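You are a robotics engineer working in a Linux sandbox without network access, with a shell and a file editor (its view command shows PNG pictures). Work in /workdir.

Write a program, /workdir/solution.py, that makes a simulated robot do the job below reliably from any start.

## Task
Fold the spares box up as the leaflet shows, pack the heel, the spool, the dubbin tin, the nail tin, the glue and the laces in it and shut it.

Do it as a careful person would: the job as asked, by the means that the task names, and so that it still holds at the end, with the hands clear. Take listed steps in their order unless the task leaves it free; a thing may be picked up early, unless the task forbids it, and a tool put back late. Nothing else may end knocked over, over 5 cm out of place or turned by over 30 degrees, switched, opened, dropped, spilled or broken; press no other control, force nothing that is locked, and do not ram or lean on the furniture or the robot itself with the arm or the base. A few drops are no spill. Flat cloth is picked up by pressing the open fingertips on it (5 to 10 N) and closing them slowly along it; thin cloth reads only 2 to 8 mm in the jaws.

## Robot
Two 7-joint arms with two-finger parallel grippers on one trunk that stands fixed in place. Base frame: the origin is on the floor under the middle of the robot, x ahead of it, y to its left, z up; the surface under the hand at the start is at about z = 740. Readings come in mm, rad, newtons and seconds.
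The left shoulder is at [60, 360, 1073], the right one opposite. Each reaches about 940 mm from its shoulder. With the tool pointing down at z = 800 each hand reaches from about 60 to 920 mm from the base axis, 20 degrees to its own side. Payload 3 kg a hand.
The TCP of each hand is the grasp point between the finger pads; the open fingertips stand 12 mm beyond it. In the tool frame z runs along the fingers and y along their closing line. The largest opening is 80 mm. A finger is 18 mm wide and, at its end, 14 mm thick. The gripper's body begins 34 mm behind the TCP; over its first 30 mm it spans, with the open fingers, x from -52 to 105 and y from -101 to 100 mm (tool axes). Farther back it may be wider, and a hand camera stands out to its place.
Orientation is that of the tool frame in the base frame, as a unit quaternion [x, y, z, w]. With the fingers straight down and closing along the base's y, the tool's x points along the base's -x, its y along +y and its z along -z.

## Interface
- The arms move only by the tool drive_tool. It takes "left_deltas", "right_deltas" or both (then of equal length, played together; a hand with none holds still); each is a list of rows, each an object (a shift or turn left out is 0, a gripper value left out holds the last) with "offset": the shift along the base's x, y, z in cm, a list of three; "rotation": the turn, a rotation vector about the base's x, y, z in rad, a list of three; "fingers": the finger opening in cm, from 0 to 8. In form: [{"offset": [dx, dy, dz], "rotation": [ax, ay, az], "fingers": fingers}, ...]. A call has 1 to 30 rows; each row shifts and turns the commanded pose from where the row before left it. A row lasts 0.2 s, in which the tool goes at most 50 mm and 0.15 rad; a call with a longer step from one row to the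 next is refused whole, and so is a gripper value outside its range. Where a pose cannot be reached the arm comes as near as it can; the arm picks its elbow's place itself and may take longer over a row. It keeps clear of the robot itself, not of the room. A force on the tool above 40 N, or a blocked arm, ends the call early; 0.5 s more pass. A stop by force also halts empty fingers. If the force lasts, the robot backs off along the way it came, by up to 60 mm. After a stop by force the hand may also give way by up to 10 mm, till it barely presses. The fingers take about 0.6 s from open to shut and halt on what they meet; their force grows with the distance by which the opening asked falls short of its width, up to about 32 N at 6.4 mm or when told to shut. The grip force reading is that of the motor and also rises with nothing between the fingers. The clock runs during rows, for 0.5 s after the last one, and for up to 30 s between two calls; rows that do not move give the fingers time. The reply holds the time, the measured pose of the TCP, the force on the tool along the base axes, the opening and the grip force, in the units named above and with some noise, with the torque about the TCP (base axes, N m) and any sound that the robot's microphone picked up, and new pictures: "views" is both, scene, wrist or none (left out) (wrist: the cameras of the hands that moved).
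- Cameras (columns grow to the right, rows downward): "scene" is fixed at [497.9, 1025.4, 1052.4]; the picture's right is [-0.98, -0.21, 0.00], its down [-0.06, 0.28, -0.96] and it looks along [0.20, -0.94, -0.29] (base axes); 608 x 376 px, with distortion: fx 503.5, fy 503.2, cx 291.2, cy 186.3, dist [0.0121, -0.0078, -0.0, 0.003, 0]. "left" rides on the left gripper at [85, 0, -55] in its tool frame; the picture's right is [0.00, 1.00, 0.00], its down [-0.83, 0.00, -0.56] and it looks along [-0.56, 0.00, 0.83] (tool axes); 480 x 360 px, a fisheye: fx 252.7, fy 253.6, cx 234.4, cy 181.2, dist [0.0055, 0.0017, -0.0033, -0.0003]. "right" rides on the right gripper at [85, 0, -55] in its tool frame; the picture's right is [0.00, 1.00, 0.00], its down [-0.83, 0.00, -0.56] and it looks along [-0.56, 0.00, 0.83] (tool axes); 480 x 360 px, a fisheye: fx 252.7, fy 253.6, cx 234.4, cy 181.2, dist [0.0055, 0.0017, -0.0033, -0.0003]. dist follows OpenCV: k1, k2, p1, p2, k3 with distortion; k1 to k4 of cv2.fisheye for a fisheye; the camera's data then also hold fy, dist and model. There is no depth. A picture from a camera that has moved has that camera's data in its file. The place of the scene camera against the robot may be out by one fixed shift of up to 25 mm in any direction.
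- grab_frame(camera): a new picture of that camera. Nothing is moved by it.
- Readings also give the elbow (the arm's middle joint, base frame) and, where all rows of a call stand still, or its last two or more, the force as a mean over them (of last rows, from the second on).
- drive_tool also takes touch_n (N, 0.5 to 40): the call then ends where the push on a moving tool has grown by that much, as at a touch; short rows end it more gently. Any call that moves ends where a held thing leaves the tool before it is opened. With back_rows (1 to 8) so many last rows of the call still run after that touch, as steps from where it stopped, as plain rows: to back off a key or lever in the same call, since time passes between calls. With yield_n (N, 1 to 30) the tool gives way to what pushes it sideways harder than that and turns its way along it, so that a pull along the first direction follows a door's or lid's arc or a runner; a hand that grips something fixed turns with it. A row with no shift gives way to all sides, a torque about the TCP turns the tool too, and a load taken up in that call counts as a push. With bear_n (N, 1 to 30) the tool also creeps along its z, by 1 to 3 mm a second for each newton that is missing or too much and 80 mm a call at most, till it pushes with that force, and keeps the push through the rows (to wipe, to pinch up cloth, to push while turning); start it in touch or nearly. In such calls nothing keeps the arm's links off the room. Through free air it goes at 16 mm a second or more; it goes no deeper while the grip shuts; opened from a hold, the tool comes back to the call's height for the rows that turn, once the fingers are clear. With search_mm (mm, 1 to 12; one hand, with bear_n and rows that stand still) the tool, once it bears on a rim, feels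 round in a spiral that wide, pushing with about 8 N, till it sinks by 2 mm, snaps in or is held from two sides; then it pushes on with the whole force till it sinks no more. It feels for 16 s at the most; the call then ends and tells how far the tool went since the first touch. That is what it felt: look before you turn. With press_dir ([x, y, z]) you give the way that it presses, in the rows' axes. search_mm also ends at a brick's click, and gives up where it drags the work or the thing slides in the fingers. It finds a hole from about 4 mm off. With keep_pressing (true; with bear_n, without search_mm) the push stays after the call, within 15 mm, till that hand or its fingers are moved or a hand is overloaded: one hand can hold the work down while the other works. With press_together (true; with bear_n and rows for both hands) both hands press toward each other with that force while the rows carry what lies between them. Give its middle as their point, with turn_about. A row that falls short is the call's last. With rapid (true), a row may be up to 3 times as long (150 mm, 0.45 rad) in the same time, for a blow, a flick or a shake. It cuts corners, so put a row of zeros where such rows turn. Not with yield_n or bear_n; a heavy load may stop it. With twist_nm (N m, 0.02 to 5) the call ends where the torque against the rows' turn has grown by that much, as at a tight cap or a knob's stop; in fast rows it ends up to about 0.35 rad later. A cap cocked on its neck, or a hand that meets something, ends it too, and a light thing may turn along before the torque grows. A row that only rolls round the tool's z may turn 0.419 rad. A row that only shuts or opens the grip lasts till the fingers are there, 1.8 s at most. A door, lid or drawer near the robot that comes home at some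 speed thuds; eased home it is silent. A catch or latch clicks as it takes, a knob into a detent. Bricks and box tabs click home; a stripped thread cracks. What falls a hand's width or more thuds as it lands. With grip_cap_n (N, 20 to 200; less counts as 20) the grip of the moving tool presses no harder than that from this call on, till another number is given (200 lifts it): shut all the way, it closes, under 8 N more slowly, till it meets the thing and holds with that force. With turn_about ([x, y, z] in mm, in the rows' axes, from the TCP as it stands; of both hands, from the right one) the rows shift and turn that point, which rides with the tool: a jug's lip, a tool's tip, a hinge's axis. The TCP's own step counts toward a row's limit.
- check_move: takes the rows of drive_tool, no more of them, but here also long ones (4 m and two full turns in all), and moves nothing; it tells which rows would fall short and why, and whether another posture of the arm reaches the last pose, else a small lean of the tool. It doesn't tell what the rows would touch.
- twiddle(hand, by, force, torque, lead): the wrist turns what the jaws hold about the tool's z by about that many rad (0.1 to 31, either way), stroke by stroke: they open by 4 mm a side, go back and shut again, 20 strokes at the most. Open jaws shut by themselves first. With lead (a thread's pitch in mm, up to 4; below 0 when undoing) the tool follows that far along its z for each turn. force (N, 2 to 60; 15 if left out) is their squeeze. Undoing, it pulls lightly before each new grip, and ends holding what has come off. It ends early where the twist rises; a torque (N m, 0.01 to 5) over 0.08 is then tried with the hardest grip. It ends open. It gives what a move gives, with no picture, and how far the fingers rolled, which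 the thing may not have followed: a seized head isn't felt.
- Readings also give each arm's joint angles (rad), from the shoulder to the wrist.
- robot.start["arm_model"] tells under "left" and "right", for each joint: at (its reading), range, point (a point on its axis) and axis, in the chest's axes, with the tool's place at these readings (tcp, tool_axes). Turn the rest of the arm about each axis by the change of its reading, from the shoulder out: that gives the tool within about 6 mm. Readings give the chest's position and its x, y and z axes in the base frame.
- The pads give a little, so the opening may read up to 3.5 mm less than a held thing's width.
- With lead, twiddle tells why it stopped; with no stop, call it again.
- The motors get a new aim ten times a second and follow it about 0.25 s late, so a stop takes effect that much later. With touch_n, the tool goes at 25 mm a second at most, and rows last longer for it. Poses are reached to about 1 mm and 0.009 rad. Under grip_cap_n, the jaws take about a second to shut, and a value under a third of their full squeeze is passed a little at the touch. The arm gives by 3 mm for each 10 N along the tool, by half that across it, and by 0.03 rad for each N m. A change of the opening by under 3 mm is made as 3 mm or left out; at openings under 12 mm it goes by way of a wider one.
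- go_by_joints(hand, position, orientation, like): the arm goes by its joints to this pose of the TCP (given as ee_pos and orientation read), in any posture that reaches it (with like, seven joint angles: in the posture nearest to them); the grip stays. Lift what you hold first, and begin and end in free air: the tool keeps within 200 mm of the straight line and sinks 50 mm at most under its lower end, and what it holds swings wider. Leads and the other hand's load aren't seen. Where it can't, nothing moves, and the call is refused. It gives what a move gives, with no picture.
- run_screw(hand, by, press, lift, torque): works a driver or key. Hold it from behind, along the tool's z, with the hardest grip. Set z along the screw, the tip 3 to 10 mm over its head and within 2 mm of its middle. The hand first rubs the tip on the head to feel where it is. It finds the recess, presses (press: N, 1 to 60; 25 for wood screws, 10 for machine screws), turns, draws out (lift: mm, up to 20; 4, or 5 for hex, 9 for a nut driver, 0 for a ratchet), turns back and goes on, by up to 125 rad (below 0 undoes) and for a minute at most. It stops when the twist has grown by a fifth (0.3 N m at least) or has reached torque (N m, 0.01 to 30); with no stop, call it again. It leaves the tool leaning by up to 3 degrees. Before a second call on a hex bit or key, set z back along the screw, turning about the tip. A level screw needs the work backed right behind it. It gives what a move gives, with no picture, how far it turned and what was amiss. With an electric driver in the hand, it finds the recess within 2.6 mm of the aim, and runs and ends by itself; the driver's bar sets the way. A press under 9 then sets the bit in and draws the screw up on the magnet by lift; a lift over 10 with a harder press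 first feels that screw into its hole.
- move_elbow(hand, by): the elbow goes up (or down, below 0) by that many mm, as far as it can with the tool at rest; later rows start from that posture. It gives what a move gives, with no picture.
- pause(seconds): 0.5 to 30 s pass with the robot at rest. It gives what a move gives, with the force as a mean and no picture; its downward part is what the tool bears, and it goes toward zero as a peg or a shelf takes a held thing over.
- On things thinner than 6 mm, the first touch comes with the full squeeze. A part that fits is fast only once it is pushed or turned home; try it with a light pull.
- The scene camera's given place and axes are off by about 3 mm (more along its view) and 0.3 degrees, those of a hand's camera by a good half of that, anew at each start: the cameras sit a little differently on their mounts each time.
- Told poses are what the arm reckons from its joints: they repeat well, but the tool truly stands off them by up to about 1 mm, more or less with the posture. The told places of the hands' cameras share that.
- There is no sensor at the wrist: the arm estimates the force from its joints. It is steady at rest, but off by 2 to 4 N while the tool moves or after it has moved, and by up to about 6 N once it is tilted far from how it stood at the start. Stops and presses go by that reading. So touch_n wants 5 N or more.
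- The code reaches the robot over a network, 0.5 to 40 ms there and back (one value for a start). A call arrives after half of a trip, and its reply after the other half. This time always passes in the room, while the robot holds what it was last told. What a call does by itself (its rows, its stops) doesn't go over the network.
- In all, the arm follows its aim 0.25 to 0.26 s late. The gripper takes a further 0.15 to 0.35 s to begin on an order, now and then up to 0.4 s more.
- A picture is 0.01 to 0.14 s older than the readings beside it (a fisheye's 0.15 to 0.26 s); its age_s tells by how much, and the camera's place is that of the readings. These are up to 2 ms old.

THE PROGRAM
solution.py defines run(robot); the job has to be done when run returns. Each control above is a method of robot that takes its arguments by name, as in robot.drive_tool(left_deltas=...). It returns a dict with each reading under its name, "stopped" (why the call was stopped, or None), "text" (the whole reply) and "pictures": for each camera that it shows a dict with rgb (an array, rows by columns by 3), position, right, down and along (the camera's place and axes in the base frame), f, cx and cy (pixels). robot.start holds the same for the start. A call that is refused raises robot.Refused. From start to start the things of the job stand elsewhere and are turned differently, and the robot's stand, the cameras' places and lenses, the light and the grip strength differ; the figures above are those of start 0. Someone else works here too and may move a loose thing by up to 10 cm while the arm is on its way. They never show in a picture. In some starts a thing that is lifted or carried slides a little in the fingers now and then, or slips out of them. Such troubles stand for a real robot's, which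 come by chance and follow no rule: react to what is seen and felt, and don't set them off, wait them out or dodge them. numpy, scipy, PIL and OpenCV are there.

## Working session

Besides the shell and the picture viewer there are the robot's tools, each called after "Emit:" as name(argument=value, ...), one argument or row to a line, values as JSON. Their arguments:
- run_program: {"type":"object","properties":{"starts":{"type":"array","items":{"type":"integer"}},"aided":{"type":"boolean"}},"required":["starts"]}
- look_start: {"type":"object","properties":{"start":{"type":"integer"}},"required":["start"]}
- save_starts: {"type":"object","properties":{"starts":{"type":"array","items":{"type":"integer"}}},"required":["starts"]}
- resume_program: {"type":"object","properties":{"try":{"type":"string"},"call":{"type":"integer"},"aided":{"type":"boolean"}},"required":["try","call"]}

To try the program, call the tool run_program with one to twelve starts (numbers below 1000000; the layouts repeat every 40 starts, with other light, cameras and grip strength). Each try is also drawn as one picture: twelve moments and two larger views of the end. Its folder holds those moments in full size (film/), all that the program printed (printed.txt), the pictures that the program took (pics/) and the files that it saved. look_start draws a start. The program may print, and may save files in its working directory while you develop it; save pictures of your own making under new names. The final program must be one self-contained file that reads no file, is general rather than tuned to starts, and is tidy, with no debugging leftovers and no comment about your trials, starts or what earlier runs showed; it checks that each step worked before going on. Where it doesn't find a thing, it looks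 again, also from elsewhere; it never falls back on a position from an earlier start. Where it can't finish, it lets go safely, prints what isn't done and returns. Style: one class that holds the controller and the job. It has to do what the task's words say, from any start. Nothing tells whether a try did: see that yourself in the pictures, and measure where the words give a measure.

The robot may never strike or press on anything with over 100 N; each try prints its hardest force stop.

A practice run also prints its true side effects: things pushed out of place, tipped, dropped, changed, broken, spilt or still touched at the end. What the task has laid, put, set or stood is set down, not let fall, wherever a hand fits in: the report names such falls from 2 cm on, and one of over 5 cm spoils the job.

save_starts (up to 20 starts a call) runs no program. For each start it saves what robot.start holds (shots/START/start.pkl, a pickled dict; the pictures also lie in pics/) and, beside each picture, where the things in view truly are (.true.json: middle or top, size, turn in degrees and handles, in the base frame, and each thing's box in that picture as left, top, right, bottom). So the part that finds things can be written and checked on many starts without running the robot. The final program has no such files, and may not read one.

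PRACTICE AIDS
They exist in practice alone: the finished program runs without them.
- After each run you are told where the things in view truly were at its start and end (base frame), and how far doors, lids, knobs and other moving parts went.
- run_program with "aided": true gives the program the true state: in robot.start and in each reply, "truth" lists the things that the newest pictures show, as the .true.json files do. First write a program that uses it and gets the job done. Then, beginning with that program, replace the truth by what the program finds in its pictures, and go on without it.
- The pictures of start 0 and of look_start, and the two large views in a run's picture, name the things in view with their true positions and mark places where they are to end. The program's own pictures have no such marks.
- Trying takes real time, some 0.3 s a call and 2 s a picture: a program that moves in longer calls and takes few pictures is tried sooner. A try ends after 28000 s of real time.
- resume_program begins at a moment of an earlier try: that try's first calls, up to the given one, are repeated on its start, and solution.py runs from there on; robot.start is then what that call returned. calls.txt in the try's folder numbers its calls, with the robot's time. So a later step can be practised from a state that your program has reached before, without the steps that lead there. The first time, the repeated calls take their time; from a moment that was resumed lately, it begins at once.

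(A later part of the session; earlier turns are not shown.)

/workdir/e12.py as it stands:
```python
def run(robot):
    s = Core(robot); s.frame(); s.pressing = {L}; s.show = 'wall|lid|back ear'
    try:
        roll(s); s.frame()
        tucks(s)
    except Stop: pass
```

```bash
cd /workdir && wc -l core.py e12.py lib.py arm.py && ls runs | tail -8
```

```text
  290 core.py
    6 e12.py
   42 lib.py
   34 arm.py
  372 total
038_start30
039_start30
040_start30
041_start30
042_start30
043_start20
044_start30
045_start30
```

```bash
cd /workdir && cat core.py && cat e12.py && cat mk.sh lg.sh last.sh
```

```text
import numpy as np, time, re
from scipy.spatial.transform import Rotation as Rot
DOWN = np.diag([-1., 1., -1.])
rad = np.radians
LOG = open('log.txt', 'w')
def print(*a): LOG.write(' '.join(str(x) for x in a)+'\n'); LOG.flush()
np.set_printoptions(precision=1, suppress=True, linewidth=200)
def V(*a): return np.array(a, float)
U, W, Z = np.eye(3)
L, Rt = 'left', 'right'
TIP = V(0, 0, 12)
def sin(a): return np.sin(rad(a))
def cos(a): return np.cos(rad(a))
def rot(axis, deg): return Rot.from_rotvec(np.array(axis)/np.linalg.norm(axis)*rad(deg)).as_matrix()
def ori(yaw, lean=0, toward=U): return rot(np.cross(Z, toward), lean) @ rot(Z, yaw) @ DOWN
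def at(p, R, off=TIP): return np.array(p, float) - R @ off, R
class Stop(Exception): pass
class Core:
    def __init__(s, robot):
        s.robot = robot; s.r = robot.start; s.aim = {}; s.T = {}; s.pressing = set(); s.show = ''
        for h in (L, Rt): s.sync(h)
        s.take(robot.start)
        s.c = V(0,0,740); s.B = np.eye(3)
    def take(s, r):
        s.r = r
        for t in r.get('truth', []): s.T[t['name'].replace('spares box ', '')] = t
        return r
    def frame(s):
        s.look()
        b = s.T['spares box']; s.c = V(b['centre'][0], b['centre'][1], 740); s.B = rot(Z, b['yaw'])
        print('frame', s.c, b['yaw'], 't=%.0f' % s.r['time_s'])
    def world(s, p, R): return s.c + s.B @ p, s.B @ R
    def local(s, p, R): return s.B.T @ (p - s.c), s.B.T @ R
    def read(s, h): return np.array(s.r[h+'_ee_pos']), Rot.from_quat(s.r[h+'_orientation']).as_matrix()
    def pose(s, h): return s.local(*s.read(h))
    def now(s, h): return s.local(*s.aim[h])
    def force(s, h): return s.B.T @ np.array(s.r[h+'_ft_force'])
    def sync(s, h): s.aim[h] = s.read(h)
    def drive(s, ways, mm=45, ang=.14, f=None, hold=0, **kw):
        rows = {h: [] for h in ways}
        for i in range(len(next(iter(ways.values())))):
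            seg = {}; n = 1
            for h, w in ways.items():
                p, R = s.world(*w[i][:2]); p0, R0 = s.aim[h]
                d = p - p0; a = Rot.from_matrix(R @ R0.T).as_rotvec()
                seg[h] = d, a; s.aim[h] = p, R
                n = max(n, int(np.ceil(max(np.linalg.norm(d)/mm, np.linalg.norm(a)/ang)-1e-6)))
            for h, (d, a) in seg.items():
                rows[h] += [{'offset': list(d/n/10), 'rotation': list(a/n)} for _ in range(n)]
                if len(ways[h][i]) > 2: rows[h][-n]['fingers'] = ways[h][i][2]/10
        for h in rows:
            rows[h] += [{'offset': [0,0,0]} for _ in range(hold)]
            if f is not None: rows[h][0]['fingers'] = f/10
        n = len(next(iter(rows.values())))
        views = kw.pop('views', None)
        if 'press_dir' in kw: kw['press_dir'] = list(s.B @ kw['press_dir'])
        for i in range(0, n, 30):
            k = dict(kw)
            if views and i+30 >= n: k['views'] = views
            s.take(s.robot.drive_tool(**{h+'_deltas': r[i:i+30] for h, r in rows.items()}, **k))
            if s.r['stopped']:
                if 'as was asked' not in s.r['stopped']: print('  STOP', s.r['stopped'])
                break
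        for h in ways:
            e = np.linalg.norm(s.aim[h][0] - s.read(h)[0])
            if e > 9 and h not in s.pressing and not s.r['stopped'] and 'bear_n' not in kw:
                print('  SHORT', h, '%.0f' % e, s.r[h+'_joint angles'], [l for l in s.r['text'].split('\n') if l.split(':')[0] not in s.r]); raise Stop
        if s.r['stopped'] or 'bear_n' in kw or 'yield_n' in kw:
            for h in ways: s.sync(h)
        return s.r
    def go(s, h, *poses, **kw): return s.drive({h: poses}, **kw)
    def by(s, h, d, **kw):
        p, R = s.now(h); return s.go(h, (p+np.array(d), R), **kw)
    def over(s, goals, z=170, **kw):
        ways = {}
        for h in goals:
            if h in s.pressing: s.release(h)
        for h, (p, R) in goals.items():
            p0, R0 = s.now(h); top = max(z, p[2])
            ways[h] = [(V(*p0[:2], max(top, p0[2])), R0), (V(*p[:2], top), R), (p, R)]
            if len(goals) == 1 and np.linalg.norm((p-p0)[:2]) > 70:
                sg = 1 if h == L else -1; o = s.now(Rt if h == L else L)[0]
                lane = sg*max(sg*o[1] + 260, min(sg*p0[1], sg*p[1]))
                v0, v1 = sg*max(sg*lane, sg*p0[1]), sg*max(sg*lane, sg*p[1])
                if abs(p[0]-p0[0]) > 40: ways[h][1:1] = [(V(p0[0], v0, top), R0), (V(p[0], v1, top), R)]
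        return s.drive(ways, **kw)
    def park(s, h):
        sg = 1 if h == L else -1
        s.over({h: s.local(V(450, 60+sg*380, 1000), DOWN)})
    def look(s, cam='scene'):
        r = s.robot.grab_frame(camera=cam)
        for t in r.get('truth', []): s.T[t['name'].replace('spares box ', '')] = t
        return r
    def angles(s):
        return ' '.join(''.join(w[0] for w in n.split()).upper()+('d' if n=='lid' else 'l' if n=='lid flap' else '')+'=%.0f' % t['now'] for n, t in sorted(s.T.items()) if abs(t.get('now', 0)) > .9 and re.search(s.show, n))
    def log(s, tag, *hs):
        b = s.T.get('spares box', {})
        print('%.0fs' % s.r['time_s'], tag, *[h[0]+'%.0f,%.0f,%.1f F%.0f,%.0f,%.0f' % (*s.pose(h)[0], *s.force(h)) for h in hs], 'S' if s.r['stopped'] else '', '|', s.angles(), '|', '%d %d %d y%d t%d' % (*b['centre'], b['yaw'], b['tilt']) if b else '', s.r.get('heard') or '')
    def probe(s, h, *poses):
        p0, R0 = s.aim[h]; rows = []
        for q in poses:
            p, R = s.world(*q); rows.append({'offset': list((p-p0)/10), 'rotation': list(Rot.from_matrix(R@R0.T).as_rotvec())}); p0, R0 = p, R
        return s.robot.check_move(**{h+'_deltas': rows})['text']
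    def touch(s, h, d=(0,0,-15), n=5, mm=2): return s.by(h, d, touch_n=n, mm=mm)
    def hold(s, h, p, R, n=20, f=0):
        s.over({h: at(V(*p, 14+f/8), R)}, f=f, z=130)
        s.touch(h, (0,0,-25), mm=3)
        s.by(h, (0,0,0), bear_n=n, keep_pressing=True, hold=3, press_dir=-Z); s.pressing.add(h)
    def release(s, h):
        s.by(h, Z*30, hold=1); s.sync(h); s.pressing.discard(h)
    def joints(s): print('  q', *[np.round(s.r[h+'_joint angles'], 1) for h in (L, Rt)])
def arc(hinge, out, a, r, under=0): return hinge + (out*cos(a) + Z*sin(a))*r + (out*sin(a) - Z*cos(a))*under
def pad(p, out, yaw, lean, w): return at(p, ori(yaw, lean, out), TIP + ori(yaw).T @ out*w/2)
def flank(p, out, yaw, lean): return at(p, ori(yaw, lean, out), TIP - ori(yaw).T @ out*8.5)


EAR = 59.5
def peel_ears(s, su, to=None):
    S = {L: 1, Rt: -1}; w = 50; N = 10
    hinge = {h: V(su*144, 83.5*g, 1.5) for h, g in S.items()}
    e = {h: V(0,0,0) for h in S}
    def P(h, a, c, dz=0): return pad(arc(hinge[h], W*S[h], a, EAR-c) + e[h] + Z*dz, W*S[h], 0, 4.2, w)
    s.over({h: P(h, 0, -4, 6) for h in S}, f=w)
    for h in S:
        s.touch(h, (0,0,-8)); e[h][2] = max((s.now(h)[0] - P(h, 0, -4)[0])[2], -.6) + .1
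    s.drive({h: [P(h, 0, -4)] for h in S}, mm=8, hold=2)
    f0 = {h: s.force(h) for h in S}; c = 3
    def n(): return np.mean([(s.force(h)-f0[h])[1]*S[h] for h in S])
    for k in range(4):
        s.drive({h: [P(h, 0, c)] for h in S}, mm=2.5, hold=2)
        if n() > N-1.5: break
        c += np.clip((N-n())/3.5, .5, 2)
    print('dz %.1f %.1f c %.1f n %.1f' % (e[L][2], e[Rt][2], c, n()))
    s.drive({h: [P(h, 4, c)] for h in S}, mm=2.5)
    if to is not None:
        c0 = s.c; yaw = np.degrees(np.arctan2(s.B[1, 0], s.B[0, 0])); ways = {h: [] for h in S}
        for t in np.linspace(0, 1, 9)[1:]:
            c1, B = c0 + (V(*to, 740)-c0)*t, rot(Z, yaw*(1-t))
            for h in S: p, R = P(h, 4, c); ways[h].append(s.local(c1 + B@p, B@R))
        s.drive(ways, mm=8, ang=.03, hold=1); s.c, s.B = c1, B; s.log('carried n=%.1f' % n())
    s.drive({h: [P(h, a, c) for a in np.linspace(4, 39, 8)[1:]] for h in S}, mm=3, hold=2); s.log('up n=%.1f' % n())
    s.drive({h: [(s.now(h)[0] + W*S[h]*25, s.now(h)[1])] for h in S}, mm=8)
    s.drive({h: [(s.now(h)[0] + W*S[h]*60 + Z*120, s.now(h)[1])] for h in S}); s.log('off')
def wedge(hinge, out, length, yaw, a, lean, reach):
    up = out*sin(lean) + Z*cos(lean)
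    if a + lean >= 90: return flank(arc(hinge, out, a, length-reach, 1.5), out, yaw, lean)
    return flank(arc(hinge, out, a, length, 1.5) - up*reach, out, yaw, lean)
def fold_ear(s, su, sv):
    h = L if sv > 0 else Rt; out = W*sv
    def Q(a): return wedge(V(su*132, 83.5*sv, 1.5), out, EAR-np.interp(a, [14, 45], [1, 0]), -90*sv, a, 12, np.interp(a, [12, 30, 70], [4, 9, 18]))
    p, R = Q(12)
    s.over({h: (p + out*8, R)}, z=110, f=0)
    s.go(h, *[Q(a) for a in (12, 20, 30, 40, 50, 60, 70, 78)], mm=6); s.log('78', h)
    to = 165
    s.go(h, *[Q(a) for a in np.linspace(78, to, 9)[1:]], mm=10, hold=20 if sv > 0 else 2); s.log('165', h)
    s.go(h, *[Q(a) for a in np.linspace(to, 80, 6)[1:]], mm=14); s.by(h, out*20+Z*60); s.log('rest')
def aside(s, h):
    sv = 1 if h == L else -1
    s.over({h: at(V(0, sv*240, 150), ori(-45*sv))}, z=130)
def swap(s, h, p, n=18, lean=20):
    g = L if h == Rt else Rt; sv = 1 if h == L else -1
    if g in s.pressing: aside(s, h)
    aside(s, g)
    s.hold(h, p, ori(-90*sv, lean, W*sv), n=n); s.joints()
def raise_side(s, su):
    h = L if su > 0 else Rt; out = U*su; hinge = V(su*110.5, su*81, 1.5)
    def E(a, gap=0): return at(arc(hinge, out, a, 50.5+gap, -np.interp(a, [0, 60], [25, 35])) + out*8.5, ori(0, 12, W*su))
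    s.over({h: E(0, 10)}, z=120, f=0); s.joints()
    for a0, a1 in ((0, 30), (30, 60)):
        s.go(h, *[E(a) for a in np.linspace(a0, a1, 6)], mm=6, hold=2); s.log('edge', h)
    s.go(h, E(40, 10), E(20, 25), mm=12); s.log('off')
    def Q(a): return wedge(V(su*110.5, su*45, 1.5), out, 52.5, 0, a, np.interp(a, [40, 90], [18, 10]), np.interp(a, [18, 60], [8, 12]))
    p, R = Q(18)
    s.go(h, (p + out*12 + Z*25, R), (p + out*8, R))
    s.go(h, *[Q(a) for a in (18, 25, 30, 40, 50)], mm=6, hold=1); s.log('50', h)
    s.go(h, *[Q(a) for a in (60, 70, 78, 85, 92, 96)], mm=6, hold=10); s.log('96', h); s.joints()
    s.by(h, out*50, mm=12); s.by(h, Z*80); s.log('rest')
def peel_front(s):
    h = Rt; out = -W; w = 50; e = V(0,0,0); N = 7
    def P(a, c, dz=0): return pad(arc(V(0, -145, 1.5), out, a, 54-c) + e + Z*dz, out, 0, 4.2, w)
    s.over({h: P(0, -5, 6)}, f=w, z=120)
    s.touch(h, (0,0,-8)); e[2] = max((s.now(h)[0] - P(0, -5)[0])[2], -.6) + .1
    s.go(h, P(0, -5), hold=2); f0 = s.force(h); c = 2
    def n(): return (s.force(h)-f0) @ out
    for k in range(4):
        s.go(h, P(0, c), mm=2.5, hold=2)
        if n() > N-1.5: break
        c += np.clip((N-n())/3.5, .5, 2)
    print('dz %.1f c %.1f n %.1f' % (e[2], c, n()))
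    for a0, a1 in ((0, 20), (20, 40), (40, 58)):
        s.go(h, *[P(a, c) for a in np.linspace(a0, a1, 5)[1:]], mm=3, hold=2); s.log('up', h)
    s.by(h, out*40, mm=8); s.log('off')
def raise_front(s):
    h = Rt; out = -W; hinge = V(0, -87, 1.5)
    p, R = wedge(hinge, out, 112, -90, 7, 10, 8.8)
    s.over({h: (p + out*8, R)}, z=90, f=0)
    s.go(h, *[wedge(hinge, out, r, -90, a, b, 6+a*.4) for a, r, b in ((7, 109, 10), (12, 107, 12), (17, 105, 16), (23, 103, 24), (30, 102, 35))], mm=5); s.log('30', h)
    for a, r, b in ((35, 80, 35), (50, 75, 35), (70, 73, 28), (85, 73, 20), (96, 73, 15)):
        s.go(h, flank(arc(hinge, out, a, r), out, -90, b), mm=8, hold=1); s.log(f'{a}', h)
    s.by(h, (0,0,0), hold=15); s.by(h, out*75+Z*10, mm=12); s.by(h, out*30+Z*60); s.look(); s.log('rest')
def press_ears(s):
    def C(a, up=0): return at(arc(V(110.5, 86, 1.5), U, a, 50.5, -38.5) + Z*up, ori(-90, np.clip(92-a, 0, 22), U), V(0, 72, -34))
    def Q(a, up=0): return at(arc(V(-110.5, -84, 1.5), -U, a, 50.5, -38.5) + Z*up, ori(90, 20, -U), V(0, 3, 12))
    s.over({L: C(45, 5)}, z=120, f=0); s.over({Rt: at(V(-100, -220, 150), ori(0))}); s.over({Rt: at(V(-130, -220, 150), ori(90))}); s.over({Rt: Q(45, 5)}, z=120, f=0); s.joints()
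    for a0, a1 in ((45, 60), (60, 75), (75, 92)):
        A = np.linspace(a0, a1, 4)
        s.drive({L: [C(a, np.interp(a, [45, 50, 80, 92], [2, -2, -3.5, -2.5])) for a in A], Rt: [Q(a, np.interp(a, [45, 50, 70, 92], [2, -1.5, -2, 1])) for a in A]}, mm=4, ang=.04, hold=2); s.look(); s.look(L); s.log('both', L, Rt)
    s.by(L, (0,0,0), bear_n=20, keep_pressing=True, hold=4, press_dir=-Z); s.pressing.add(L); s.log('bear', L)
    s.by(Rt, -U*10+Z*25, mm=10); s.by(Rt, -U*20+Z*60); s.look(); s.look(Rt); s.log('free', L)
def roll(s):
    h = Rt
    def A(v, z, w, lean=12): return (*at(V(0, v, z), ori(0, lean, -W), TIP + W*w/2), w)
    s.over({h: A(-175, 66, 50)[:2]}, z=130, f=50); s.joints()
    s.go(h, *[A(*q) for q in ((-135, 72, 50), (-105, 84, 50), (-80, 86, 50), (-56, 76, 50, 10), (-42, 60, 50, 6), (-39, 44, 50, 2))], mm=6); s.look(h); s.log('over', h)
    s.go(h, *[A(*q, 0) for q in ((-45.3, 30, 43.5), (-53.5, 22, 35), (-60, 18, 28.5))], mm=3, hold=5); s.look(h); s.log('in', h)
    def B(w, lean): return (*at(V(0, -88.5, 17.5), ori(0, lean, -W), TIP - W*w/2), w)
    for k in range(3):
        for q in ((22, 2), (17, 5), (12, 8), (9, 10)):
            s.go(h, B(*q), mm=1.5, ang=.02, hold=2); s.look(h); s.log('%s w%.1f' % (q, s.r[h+'_width']), h)
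        s.by(h, (0,0,0), f=0, hold=5); s.look(h); s.log('shut w%.1f' % s.r[h+'_width'], h)
        if s.r[h+'_width'] < 12.5:
            s.go(h, B(9, 0)[:2], ang=.03, hold=2); s.look(h); s.log('level w%.1f' % s.r[h+'_width'], h)
            if s.r[h+'_width'] < 10.5: break
        s.go(h, B(28, 0), hold=4); s.look(h); s.log('relax', h)
    s.by(h, (0,0,0), f=40, hold=3); s.by(h, Z*50); s.by(h, (0,0,0), f=0, hold=3)
    s.go(h, at(V(0, -78, 64), ori(0, 10, -W))); s.by(h, -Z*14, mm=2, touch_n=20); s.look(h); s.log('seat', h)
    s.by(h, Z*70); home(s, L); s.look(); s.log('alone')
    if s.T['front wall']['now'] < 80: raise Stop
def heard(s): return [l for l in s.r['text'].split('\n') if l.split(':')[0] not in s.r and 'joints allow' not in l]
def chain(b, l):
    p = arc(V(0, 87, 1.5), W, b, 53); return p, arc(p, W, b+l, 161)
def loosen_lid(s):
    g = (V(0, -83, 40), ori(0))
    s.over({Rt: g}, z=130, f=36); s.by(Rt, (0,0,0), f=0, hold=3); s.log('pinch w%.1f' % s.r['right_width'], Rt)
    s.by(Rt, -W*110, mm=12, hold=1); s.c = s.c - s.B @ W*110; s.look(); s.log('dragged', Rt)
    def tilt(a): R = rot(U, a); e = V(0, -88.5, 0); return e + R @ (g[0]-e), R @ g[1]
    s.go(Rt, tilt(7), tilt(14), ang=.03, hold=2); s.look(); s.log('tilted', Rt)
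    def Q(t, reach=22): return wedge(chain(37*t, 27*t)[1], W, 45, -90, 70*t, 35, reach)
    p, R = Q(.15)
    s.over({L: (p + W*35, R)}, z=120, f=0); s.go(L, (p, R), mm=10); s.look(L); s.joints(); s.log('under', L)
    s.go(Rt, tilt(7), tilt(0), ang=.03, hold=2); s.look(); s.log('down', Rt, L)
    for t0, t1 in ((.15, .55), (.55, 1)):
        s.go(L, *[Q(t) for t in np.linspace(t0, t1, 6)[1:]], mm=10, hold=2); s.look(); s.log('lift', L)
    s.by(L, (0,0,0), hold=15); s.look(); s.log('held', L); s.joints()
    s.go(L, *[Q(t) for t in np.linspace(1, .3, 7)[1:]], mm=15); s.by(L, W*70 - Z*10, mm=15); s.by(L, Z*100); s.look(); s.log('rest')
    s.by(Rt, (0,0,0), f=36, hold=3); s.by(Rt, Z*90)
def fold_tuck(s, h, hinge, out, yaw, length, spot, Rh, lean=25, to=172):
    g = L if h == Rt else Rt
    def Q(a): return wedge(hinge, out, length, yaw, a, np.interp(a, [40, 100], [lean, 15]), np.interp(a, [25, 70], [12, 14]))
    p, R = flank(hinge*V(1,1,0) + out*(length-7) + Z*(17*sin(lean)+1.5), out, yaw, lean)
    s.over({h: (p + out*22 + Z*3, R)}, z=120, f=0); s.go(h, (p, R), mm=8); s.log('under', h)
    s.over({g: at(V(*spot, 45), Rh)}, z=110, f=0); s.joints()
    s.go(g, at(V(*spot, 6), Rh), mm=5)
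    s.by(g, (0,0,0), bear_n=18, keep_pressing=True, hold=4, press_dir=-Z); s.pressing.add(g); s.look(g); s.look(); s.log('held', g, h)
    for A in ((30, 35, 40), (50, 60, 70, 78), np.linspace(78, to, 8)[1:]):
        s.go(h, *[Q(a) for a in A], mm=5 if A[0] < 70 else 9, hold=2); s.look(h); s.log('%d' % A[-1], h)
    s.by(h, (0,0,0), hold=20); s.joints()
    s.go(h, *[Q(a) for a in np.linspace(to, 70, 6)[1:]], mm=14); s.by(h, out*15+Z*70); s.look(h); s.log('rest')
    s.release(g); s.by(g, Z*70)

def home(s, *hs):
    ways = {}
    for h in hs:
        if h in s.pressing: s.release(h)
        p, R = s.now(h); v = 370 if h == L else -40; z = max(p[2], 160)
        ways[h] = [(V(p[0], p[1], z), R), (V(p[0]*.7, v, z), ori(0)), (V(0, v, z), ori(0))]
    s.drive(ways)

def tray(s):
    x = s.T['leaflet']['centre'][0] - 340 if 'leaflet' in s.T else s.c[0]
    peel_ears(s, -1, (x, 110)); s.frame()
    peel_ears(s, 1); s.frame()
    swap(s, L, (0, 30))
    for su in (-1, 1): fold_ear(s, su, -1)
    swap(s, Rt, (0, -30)); s.frame()
    for su in (-1, 1): fold_ear(s, su, 1)
    swap(s, Rt, (-20, 0)); s.frame()
    raise_side(s, 1)
    swap(s, L, (25, 35)); s.frame()
    raise_side(s, -1)
    peel_front(s); raise_front(s); s.frame()
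    press_ears(s); s.frame(); roll(s); s.frame()
def tucks(s):
    loosen_lid(s); home(s, L); s.frame()
    fold_tuck(s, Rt, V(-106.5, 250, 1.5), -U, 0, 43.5, (40, 215), ori(0, 20, U))
    home(s, L, Rt); s.frame()
    fold_tuck(s, L, V(106.5, 245, 1.5), U, 0, 43.5, (-40, 190), ori(-90, 25, -W))
    home(s, Rt); s.frame()
    fold_tuck(s, L, V(0, 301, 1.5), W, -90, 45, (0, 200), ori(90, 25, -W))
    home(s, Rt, L); s.frame(); s.log('end'); s.joints()
def run(robot):
    s = Core(robot); s.frame(); s.pressing = {L}; s.show = 'wall|lid|back ear'
    try:
        roll(s); s.frame()
        tucks(s)
    except Stop: pass
#!/bin/sh
cat core.py "$1" > solution.py; python3 -m py_compile solution.py
#!/bin/sh
# lg.sh run [tail] : short log
cat runs/$1_*/log.txt | grep -v "^  q\|^frame\| 78 \| 40 \| up \| 35 \| 50 \| 70 \| 85 \| off \|edge\|under" | sed 's/ [lr]-\?[0-9]*,-\?[0-9]*,-\?[0-9.]* F/ F/g' | cut -c1-190 | tail -${2:-40}; tail -qn1 runs/$1_*/calls.txt; date
#!/bin/sh
d=$(ls -d runs/* | tail -${1:-1}); for x in $d; do echo $x; cat $x/log.txt | cut -c1-${2:-230}; done
```

```bash
cd /workdir && cat runs/045_start30/log.txt | cut -c1-200; cat runs/028_start30/log.txt | cut -c1-200; sed -n '/^def roll/,/^def /p' runs/028_start30/solution.py; cat lib.py arm.py sheet.py
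```

```text
frame [519. 111. 740.] 1.0 t=242
  q [ 0.3  0.5  0.   2.4 -0.   0.3 -1.2] [ 0.8  0.4 -0.2  2.3  0.7  0.4 -0.1]
254s over r0,-64,58.1 F1,-4,6  | FW=90 IW=35 LBE=96 RBE=94 WT=71 | 520 110 741 y1 t0 
258s in r-0,-73,32.5 F-2,-3,7  | FW=90 IW=52 LBE=96 RBE=94 WT=98 | 520 111 741 y1 t0 
260s (22, 2) w23.0 r0,-77,32.3 F1,2,5  | FW=90 IW=60 LBE=96 RBE=94 WT=98 | 520 111 741 y1 t0 
261s (17, 5) w20.8 r-0,-79,32.6 F3,6,1  | FW=89 IW=63 LBE=96 RBE=94 WT=96 | 520 110 741 y1 t0 
263s (12, 8) w17.8 r-0,-81,32.9 F1,4,1  | FW=89 IW=79 LBE=96 RBE=94 WT=86 | 520 110 741 y1 t0 
264s (9, 10) w15.6 r-0,-83,33.2 F-1,5,6  | FW=89 IW=89 LBE=96 RBE=93 WT=79 | 520 110 741 y1 t0 
266s shut w15.4 r-0,-83,33.2 F-1,5,4  | FW=89 IW=90 LBE=96 RBE=93 WT=78 | 520 110 741 y1 t0 
268s relax r-1,-76,29.2 F-2,-3,2  | FW=88 IW=77 LBE=96 RBE=92 WT=78 | 521 110 741 y1 t0 
  STOP stopped in row 4 (right hand): the held thing left the tool; the commanded pose is now the measured one
269s (22, 2) w21.6 r-1,-78,30.1 F0,-2,0 S | FW=89 IW=80 LBE=96 RBE=93 WT=82 | 521 110 742 y1 t0 
271s (17, 5) w18.4 r-0,-81,29.9 F-1,2,0  | FW=89 IW=84 LBE=96 RBE=93 WT=82 | 521 110 741 y1 t0 
272s (12, 8) w15.4 r-0,-83,30.1 F-1,5,0  | FW=89 IW=94 LBE=96 RBE=93 WT=76 | 521 110 741 y1 t0 
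274s (9, 10) w14.4 r0,-84,30.3 F0,7,0  | FW=89 IW=99 LBE=96 RBE=93 WT=73 | 521 109 741 y1 t0 
276s shut w14.0 r-0,-84,30.3 F0,7,0  | FW=89 IW=100 LBE=96 RBE=92 WT=73 | 521 109 741 y1 t0 
278s relax r1,-76,29.4 F0,-3,1  | FW=89 IW=100 LBE=96 RBE=92 WT=73 | 521 109 741 y1 t0 
  STOP stopped in row 5 (right hand): the held thing left the tool; the commanded pose is now the measured one
280s (22, 2) w22.6 r0,-78,29.5 F-0,-2,0 S | FW=90 IW=89 LBE=96 RBE=92 WT=72 | 521 109 741 y1 t0 
281s (17, 5) w17.6 r1,-81,30.1 F-0,-1,0  | FW=89 IW=93 LBE=96 RBE=92 WT=75 | 521 110 742 y1 t0 
283s (12, 8) w14.6 r0,-83,29.9 F1,2,1  | FW=89 IW=98 LBE=96 RBE=92 WT=74 | 521 110 742 y1 t0 
284s (9, 10) w14.2 r0,-84,30.1 F1,6,0  | FW=89 IW=100 LBE=96 RBE=92 WT=72 | 521 109 741 y1 t0 
286s shut w14.0 r-0,-84,30.1 F1,6,0  | FW=89 IW=101 LBE=96 RBE=92 WT=72 | 521 109 741 y1 t0 
287s relax r-0,-75,28.8 F-0,-5,0  | FW=89 IW=101 LBE=96 RBE=91 WT=72 | 521 109 741 y1 t0 
294s seat r-0,-80,69.3 F-4,-4,16  | FW=50 IW=62 LBE=99 RBE=93 WT=59 | 521 109 741 y1 t0 
300s alone  | FW=47 IW=52 LBE=96 RBE=91 WT=48 | 521 109 741 y1 t0 
frame [510. 109. 740.] 1.0 t=252
254s start r-1,-75,31.8 F-0,-1,4  | FW=88 IW=61 LBE=82 LFE=90 RBE=81 RFE=90 WT=87 | 510 109 741 y1 t0
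255s (-58, 26, 31) w31.8 r-1,-76,30.6 F-1,3,2  | FW=88 IW=69 LBE=82 LFE=90 RBE=81 RFE=90 WT=87 | 510 109 741 y1 t0
256s (-65, 25, 24) w24.6 r-1,-79,29.3 F-0,6,1  | FW=89 IW=75 LBE=82 LFE=90 RBE=81 RFE=90 WT=89 | 510 109 742 y1 t0
258s (-72, 24, 17) w20.4 r-2,-80,29.0 F1,10,0  | FW=89 IW=81 LBE=80 LFE=90 RBE=79 RFE=90 WT=84 | 509 107 741 y1 t0
259s (-77.5, 24, 11) w16.2 r-2,-83,30.4 F-2,8,3  | FW=89 IW=94 LBE=79 LFE=90 RBE=78 RFE=90 WT=76 | 509 107 742 y1 t0
260s shut w9.0 r-1,-86,30.4 F-1,1,4  | FW=90 IW=109 LBE=78 LFE=90 RBE=77 RFE=90 WT=71 | 510 106 741 y1 t0
r_force: 34.2
right_joint angles: [1.326, 0.77, -0.604, 1.972, 0.677, 0.641, 0.262]
right_elbow: [170.9, -111.0, 1252.9]
right joints allow a turn about the tool's z of: [1.047, -4.887]
chest position: [-0.3, -0.2, 1072.9]
chest axes: [[1.0, 0.0, 0.0004], [0.0, 1.0, 0.0002], [-0.0004, -0.0002, 1.0]]
263s open r-1,-87,28.8 F-1,-0,-0  | FW=90 IW=101 LBE=78 LFE=90 RBE=77 RFE=90 WT=78 | 510 106 742 y1 t0
def roll(s):
    h = Rt
    def A(v, z, w, lean=12): return (*at(V(0, v, z), ori(0, lean, -W), TIP + W*w/2), w)
    s.over({h: A(-175, 66, 50)[:2]}, z=130, f=50); s.joints()
    for q in ((-135, 72, 50), (-105, 82, 50), (-80, 80, 50), (-58, 68, 50), (-46, 56, 50), (-44, 45, 50), (-49, 35, 42, 8), (-56, 28, 33, 5), (-64, 23, 25, 2), (-72, 20, 17, 0), (-77.5, 19, 11, 0)):
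        s.go(h, A(*q), mm=6 if q[2] == 50 else 3, hold=2); s.look(h); s.log(str(q)+' w%.1f' % s.r[h+'_width'], h)
    s.by(h, (0,0,0), f=0, hold=5); s.look(h); s.log('shut w%.1f' % s.r[h+'_width'], h)
    s.by(h, (0,0,0), f=40, hold=5); s.look(h); s.log('open', h)

def run(robot):
import numpy as np, cv2, json, glob, pickle
from PIL import Image
def load(path):
    c = json.load(open(path.replace('.png', '.json')))
    for k in ('position','right','down','along','dist'): c[k] = np.array(c[k], float)
    c['rgb'] = np.array(Image.open(path).convert('RGB'))
    return c
def project(c, P):
    d = np.asarray(P, float) - c['position']
    x, y, z = d @ c['right'], d @ c['down'], d @ c['along']
    k = c['dist']
    if c['model'] == 'fisheye':
        r = np.hypot(x, y); t = np.arctan2(r, z); t2 = t*t
        s = t*(1+t2*(k[0]+t2*(k[1]+t2*(k[2]+t2*k[3]))))/np.maximum(r, 1e-9)
        u, v = x*s, y*s
        bad = t > 1.2
    else:
        zz = np.maximum(z, 1e-6); a, b = x/zz, y/zz; r2 = a*a+b*b
        g = 1+r2*(k[0]+r2*(k[1]+r2*k[4]))
        u = a*g+2*k[2]*a*b+k[3]*(r2+2*a*a); v = b*g+k[2]*(r2+2*b*b)+2*k[3]*a*b
        bad = (z <= 0) | (r2 > 1.5)
    out = np.stack([c['f']*u+c['cx'], c['fy']*v+c['cy']], -1)
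    out[bad] = -1000
    return out
def ortho(c, centre, yaw, xr, yr, z, s=2):
    xs = np.arange(xr[0], xr[1], 1/s); ys = np.arange(yr[1], yr[0], -1/s)
    X, Y = np.meshgrid(xs, ys); cs, sn = np.cos(yaw), np.sin(yaw)
    P = np.stack([centre[0]+cs*X-sn*Y, centre[1]+sn*X+cs*Y, np.full_like(X, z)], -1)
    uv = project(c, P).astype(np.float32)
    return cv2.remap(c['rgb'], uv[..., 0], uv[..., 1], cv2.INTER_CUBIC)
def grid(im, xr, yr, s, step=10):
    im = im.copy()
    for x in range(int(np.ceil(xr[0]/step))*step, xr[1], step):
        u = int((x-xr[0])*s); cv2.line(im, (u, 0), (u, 8), (255,255,0), 1)
        if x % (2*step) == 0: cv2.putText(im, str(x), (u-10, 20), 0, .35, (255,255,0), 1)
        for y in range(int(np.ceil(yr[0]/step))*step, yr[1], step):
            v = int((yr[1]-y)*s)
            if 0 <= v < im.shape[0] and u < im.shape[1]: im[v, u] = (0, 0, 255)
    for y in range(int(np.ceil(yr[0]/step))*step, yr[1], step):
        v = int((yr[1]-y)*s); cv2.line(im, (0, v), (8, v), (255,255,0), 1)
        if y % (2*step) == 0: cv2.putText(im, str(y), (10, v+4), 0, .35, (255,255,0), 1)
    return im
import numpy as np, json
from scipy.spatial.transform import Rotation as Rot
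M = json.load(open('/workdir/runs/043_start20/model.json'))
def fk(h, q):
    m = M[h]; P = np.array(m['point'], float); A = np.array(m['axis'], float); t = np.array(m['tcp'], float); R = np.array(m['tool_axes'], float).T
    for i in range(7):
        r = Rot.from_rotvec(A[i]/np.linalg.norm(A[i])*(q[i]-m['at'][i])).as_matrix(); o = P[i].copy()
        P[i+1:] = (P[i+1:]-o) @ r.T + o; A[i+1:] = A[i+1:] @ r.T; t = r @ (t-o) + o; R = r @ R
    return P + (0, 0, 1073), A, t + (0, 0, 1073), R
def seg(a, b, c, d):
    s = np.linspace(0, 1, 15)[:, None]; X = a+(b-a)*s; Y = c+(d-c)*s
    return np.linalg.norm(X[:, None]-Y[None], axis=2).min()
def parts(h, q):
    P, A, t, R = fk(h, q); z = R[:, 2]
    return dict(fore=(P[3], P[4]), upper=(P[0], P[3]), j7=(t-z*207, t-z*100), j7top=(t-z*207, t-z*260), w=(P[4], P[4]), w6=(P[4]-A[5]*70, P[4]+A[5]*70), l6=(P[4], t-z*207), bulge=(t-z*130+R[:, 1]*60,)*2, hand=(t-z*70-R[:, 1]*70, t-z*70+R[:, 1]*70))
if __name__ == '__main__':
    d = json.load(open('/workdir/runs/043_start20/meet.json'))
    keys = [('j7','j7'),('j7top','j7top'),('w','w'),('w','j7'),('j7','w'),('fore','fore'),('fore','j7top'),('j7top','fore'),('bulge','j7'),('j7','bulge'),('hand','j7'),('j7','hand'),('hand','hand')]
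    print(' '.join('%9s' % (a[:5]+'-'+b[:3]) for a, b in keys))
    for want in (1, 0):
        rows = []
        for x in d:
            if ('meet' in x['why'] and not x['stop']) == want:
                a, b = parts('left', x['l']), parts('right', x['r']); rows.append([seg(*a[i], *b[j]) for i, j in keys])
        for r in rows if want else [np.min(rows, 0)]: print(' '.join('%9.0f' % v for v in r))
        print()
    print([x['stop'][:90] for x in d if x['stop']][:3])
def pts(h,q):
    P,A,t,R=fk(h,q); z=R[:,2]; x=R[:,0]; y=R[:,1]
    return dict(fore=(P[3],P[4]), j7=(t-z*250,t-z*110), w6=(P[4]-A[5]*60,P[4]+A[5]*60), l6=(P[4],t-z*207), bulge=(t-z*135+y*55,)*2, hand=(t-z*70-y*75,t-z*70+y*75), cam=(t-z*62+x*92,)*2)
RAD=dict(fore=60,j7=48,w6=55,l6=55,bulge=35,hand=35,cam=22)
def clear(ql,qr):
    a,b=pts('left',ql),pts('right',qr)
    return sorted((round(seg(*a[i],*b[j])-RAD[i]-RAD[j]),i,j) for i in a for j in b)
import sys,glob,cv2,numpy as np
# sheet.py run idx,idx,.. x0 y0 x1 y1 scale
d=sorted(glob.glob(f'runs/{int(sys.argv[1]):03d}_*'))[0]; fs=sorted(glob.glob(d+'/film/*.png'))
x0,y0,x1,y1=map(int,sys.argv[3:7]); k=float(sys.argv[7]); out=[]
for i in map(int,sys.argv[2].split(',')):
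    a=cv2.resize(cv2.imread(fs[i])[y0:y1,x0:x1],None,fx=k,fy=k,interpolation=cv2.INTER_CUBIC); cv2.putText(a,fs[i].split('/')[-1],(4,14),0,.5,(0,255,255)); out.append(a)
cv2.imwrite('v/a.png',np.hstack(out))
```

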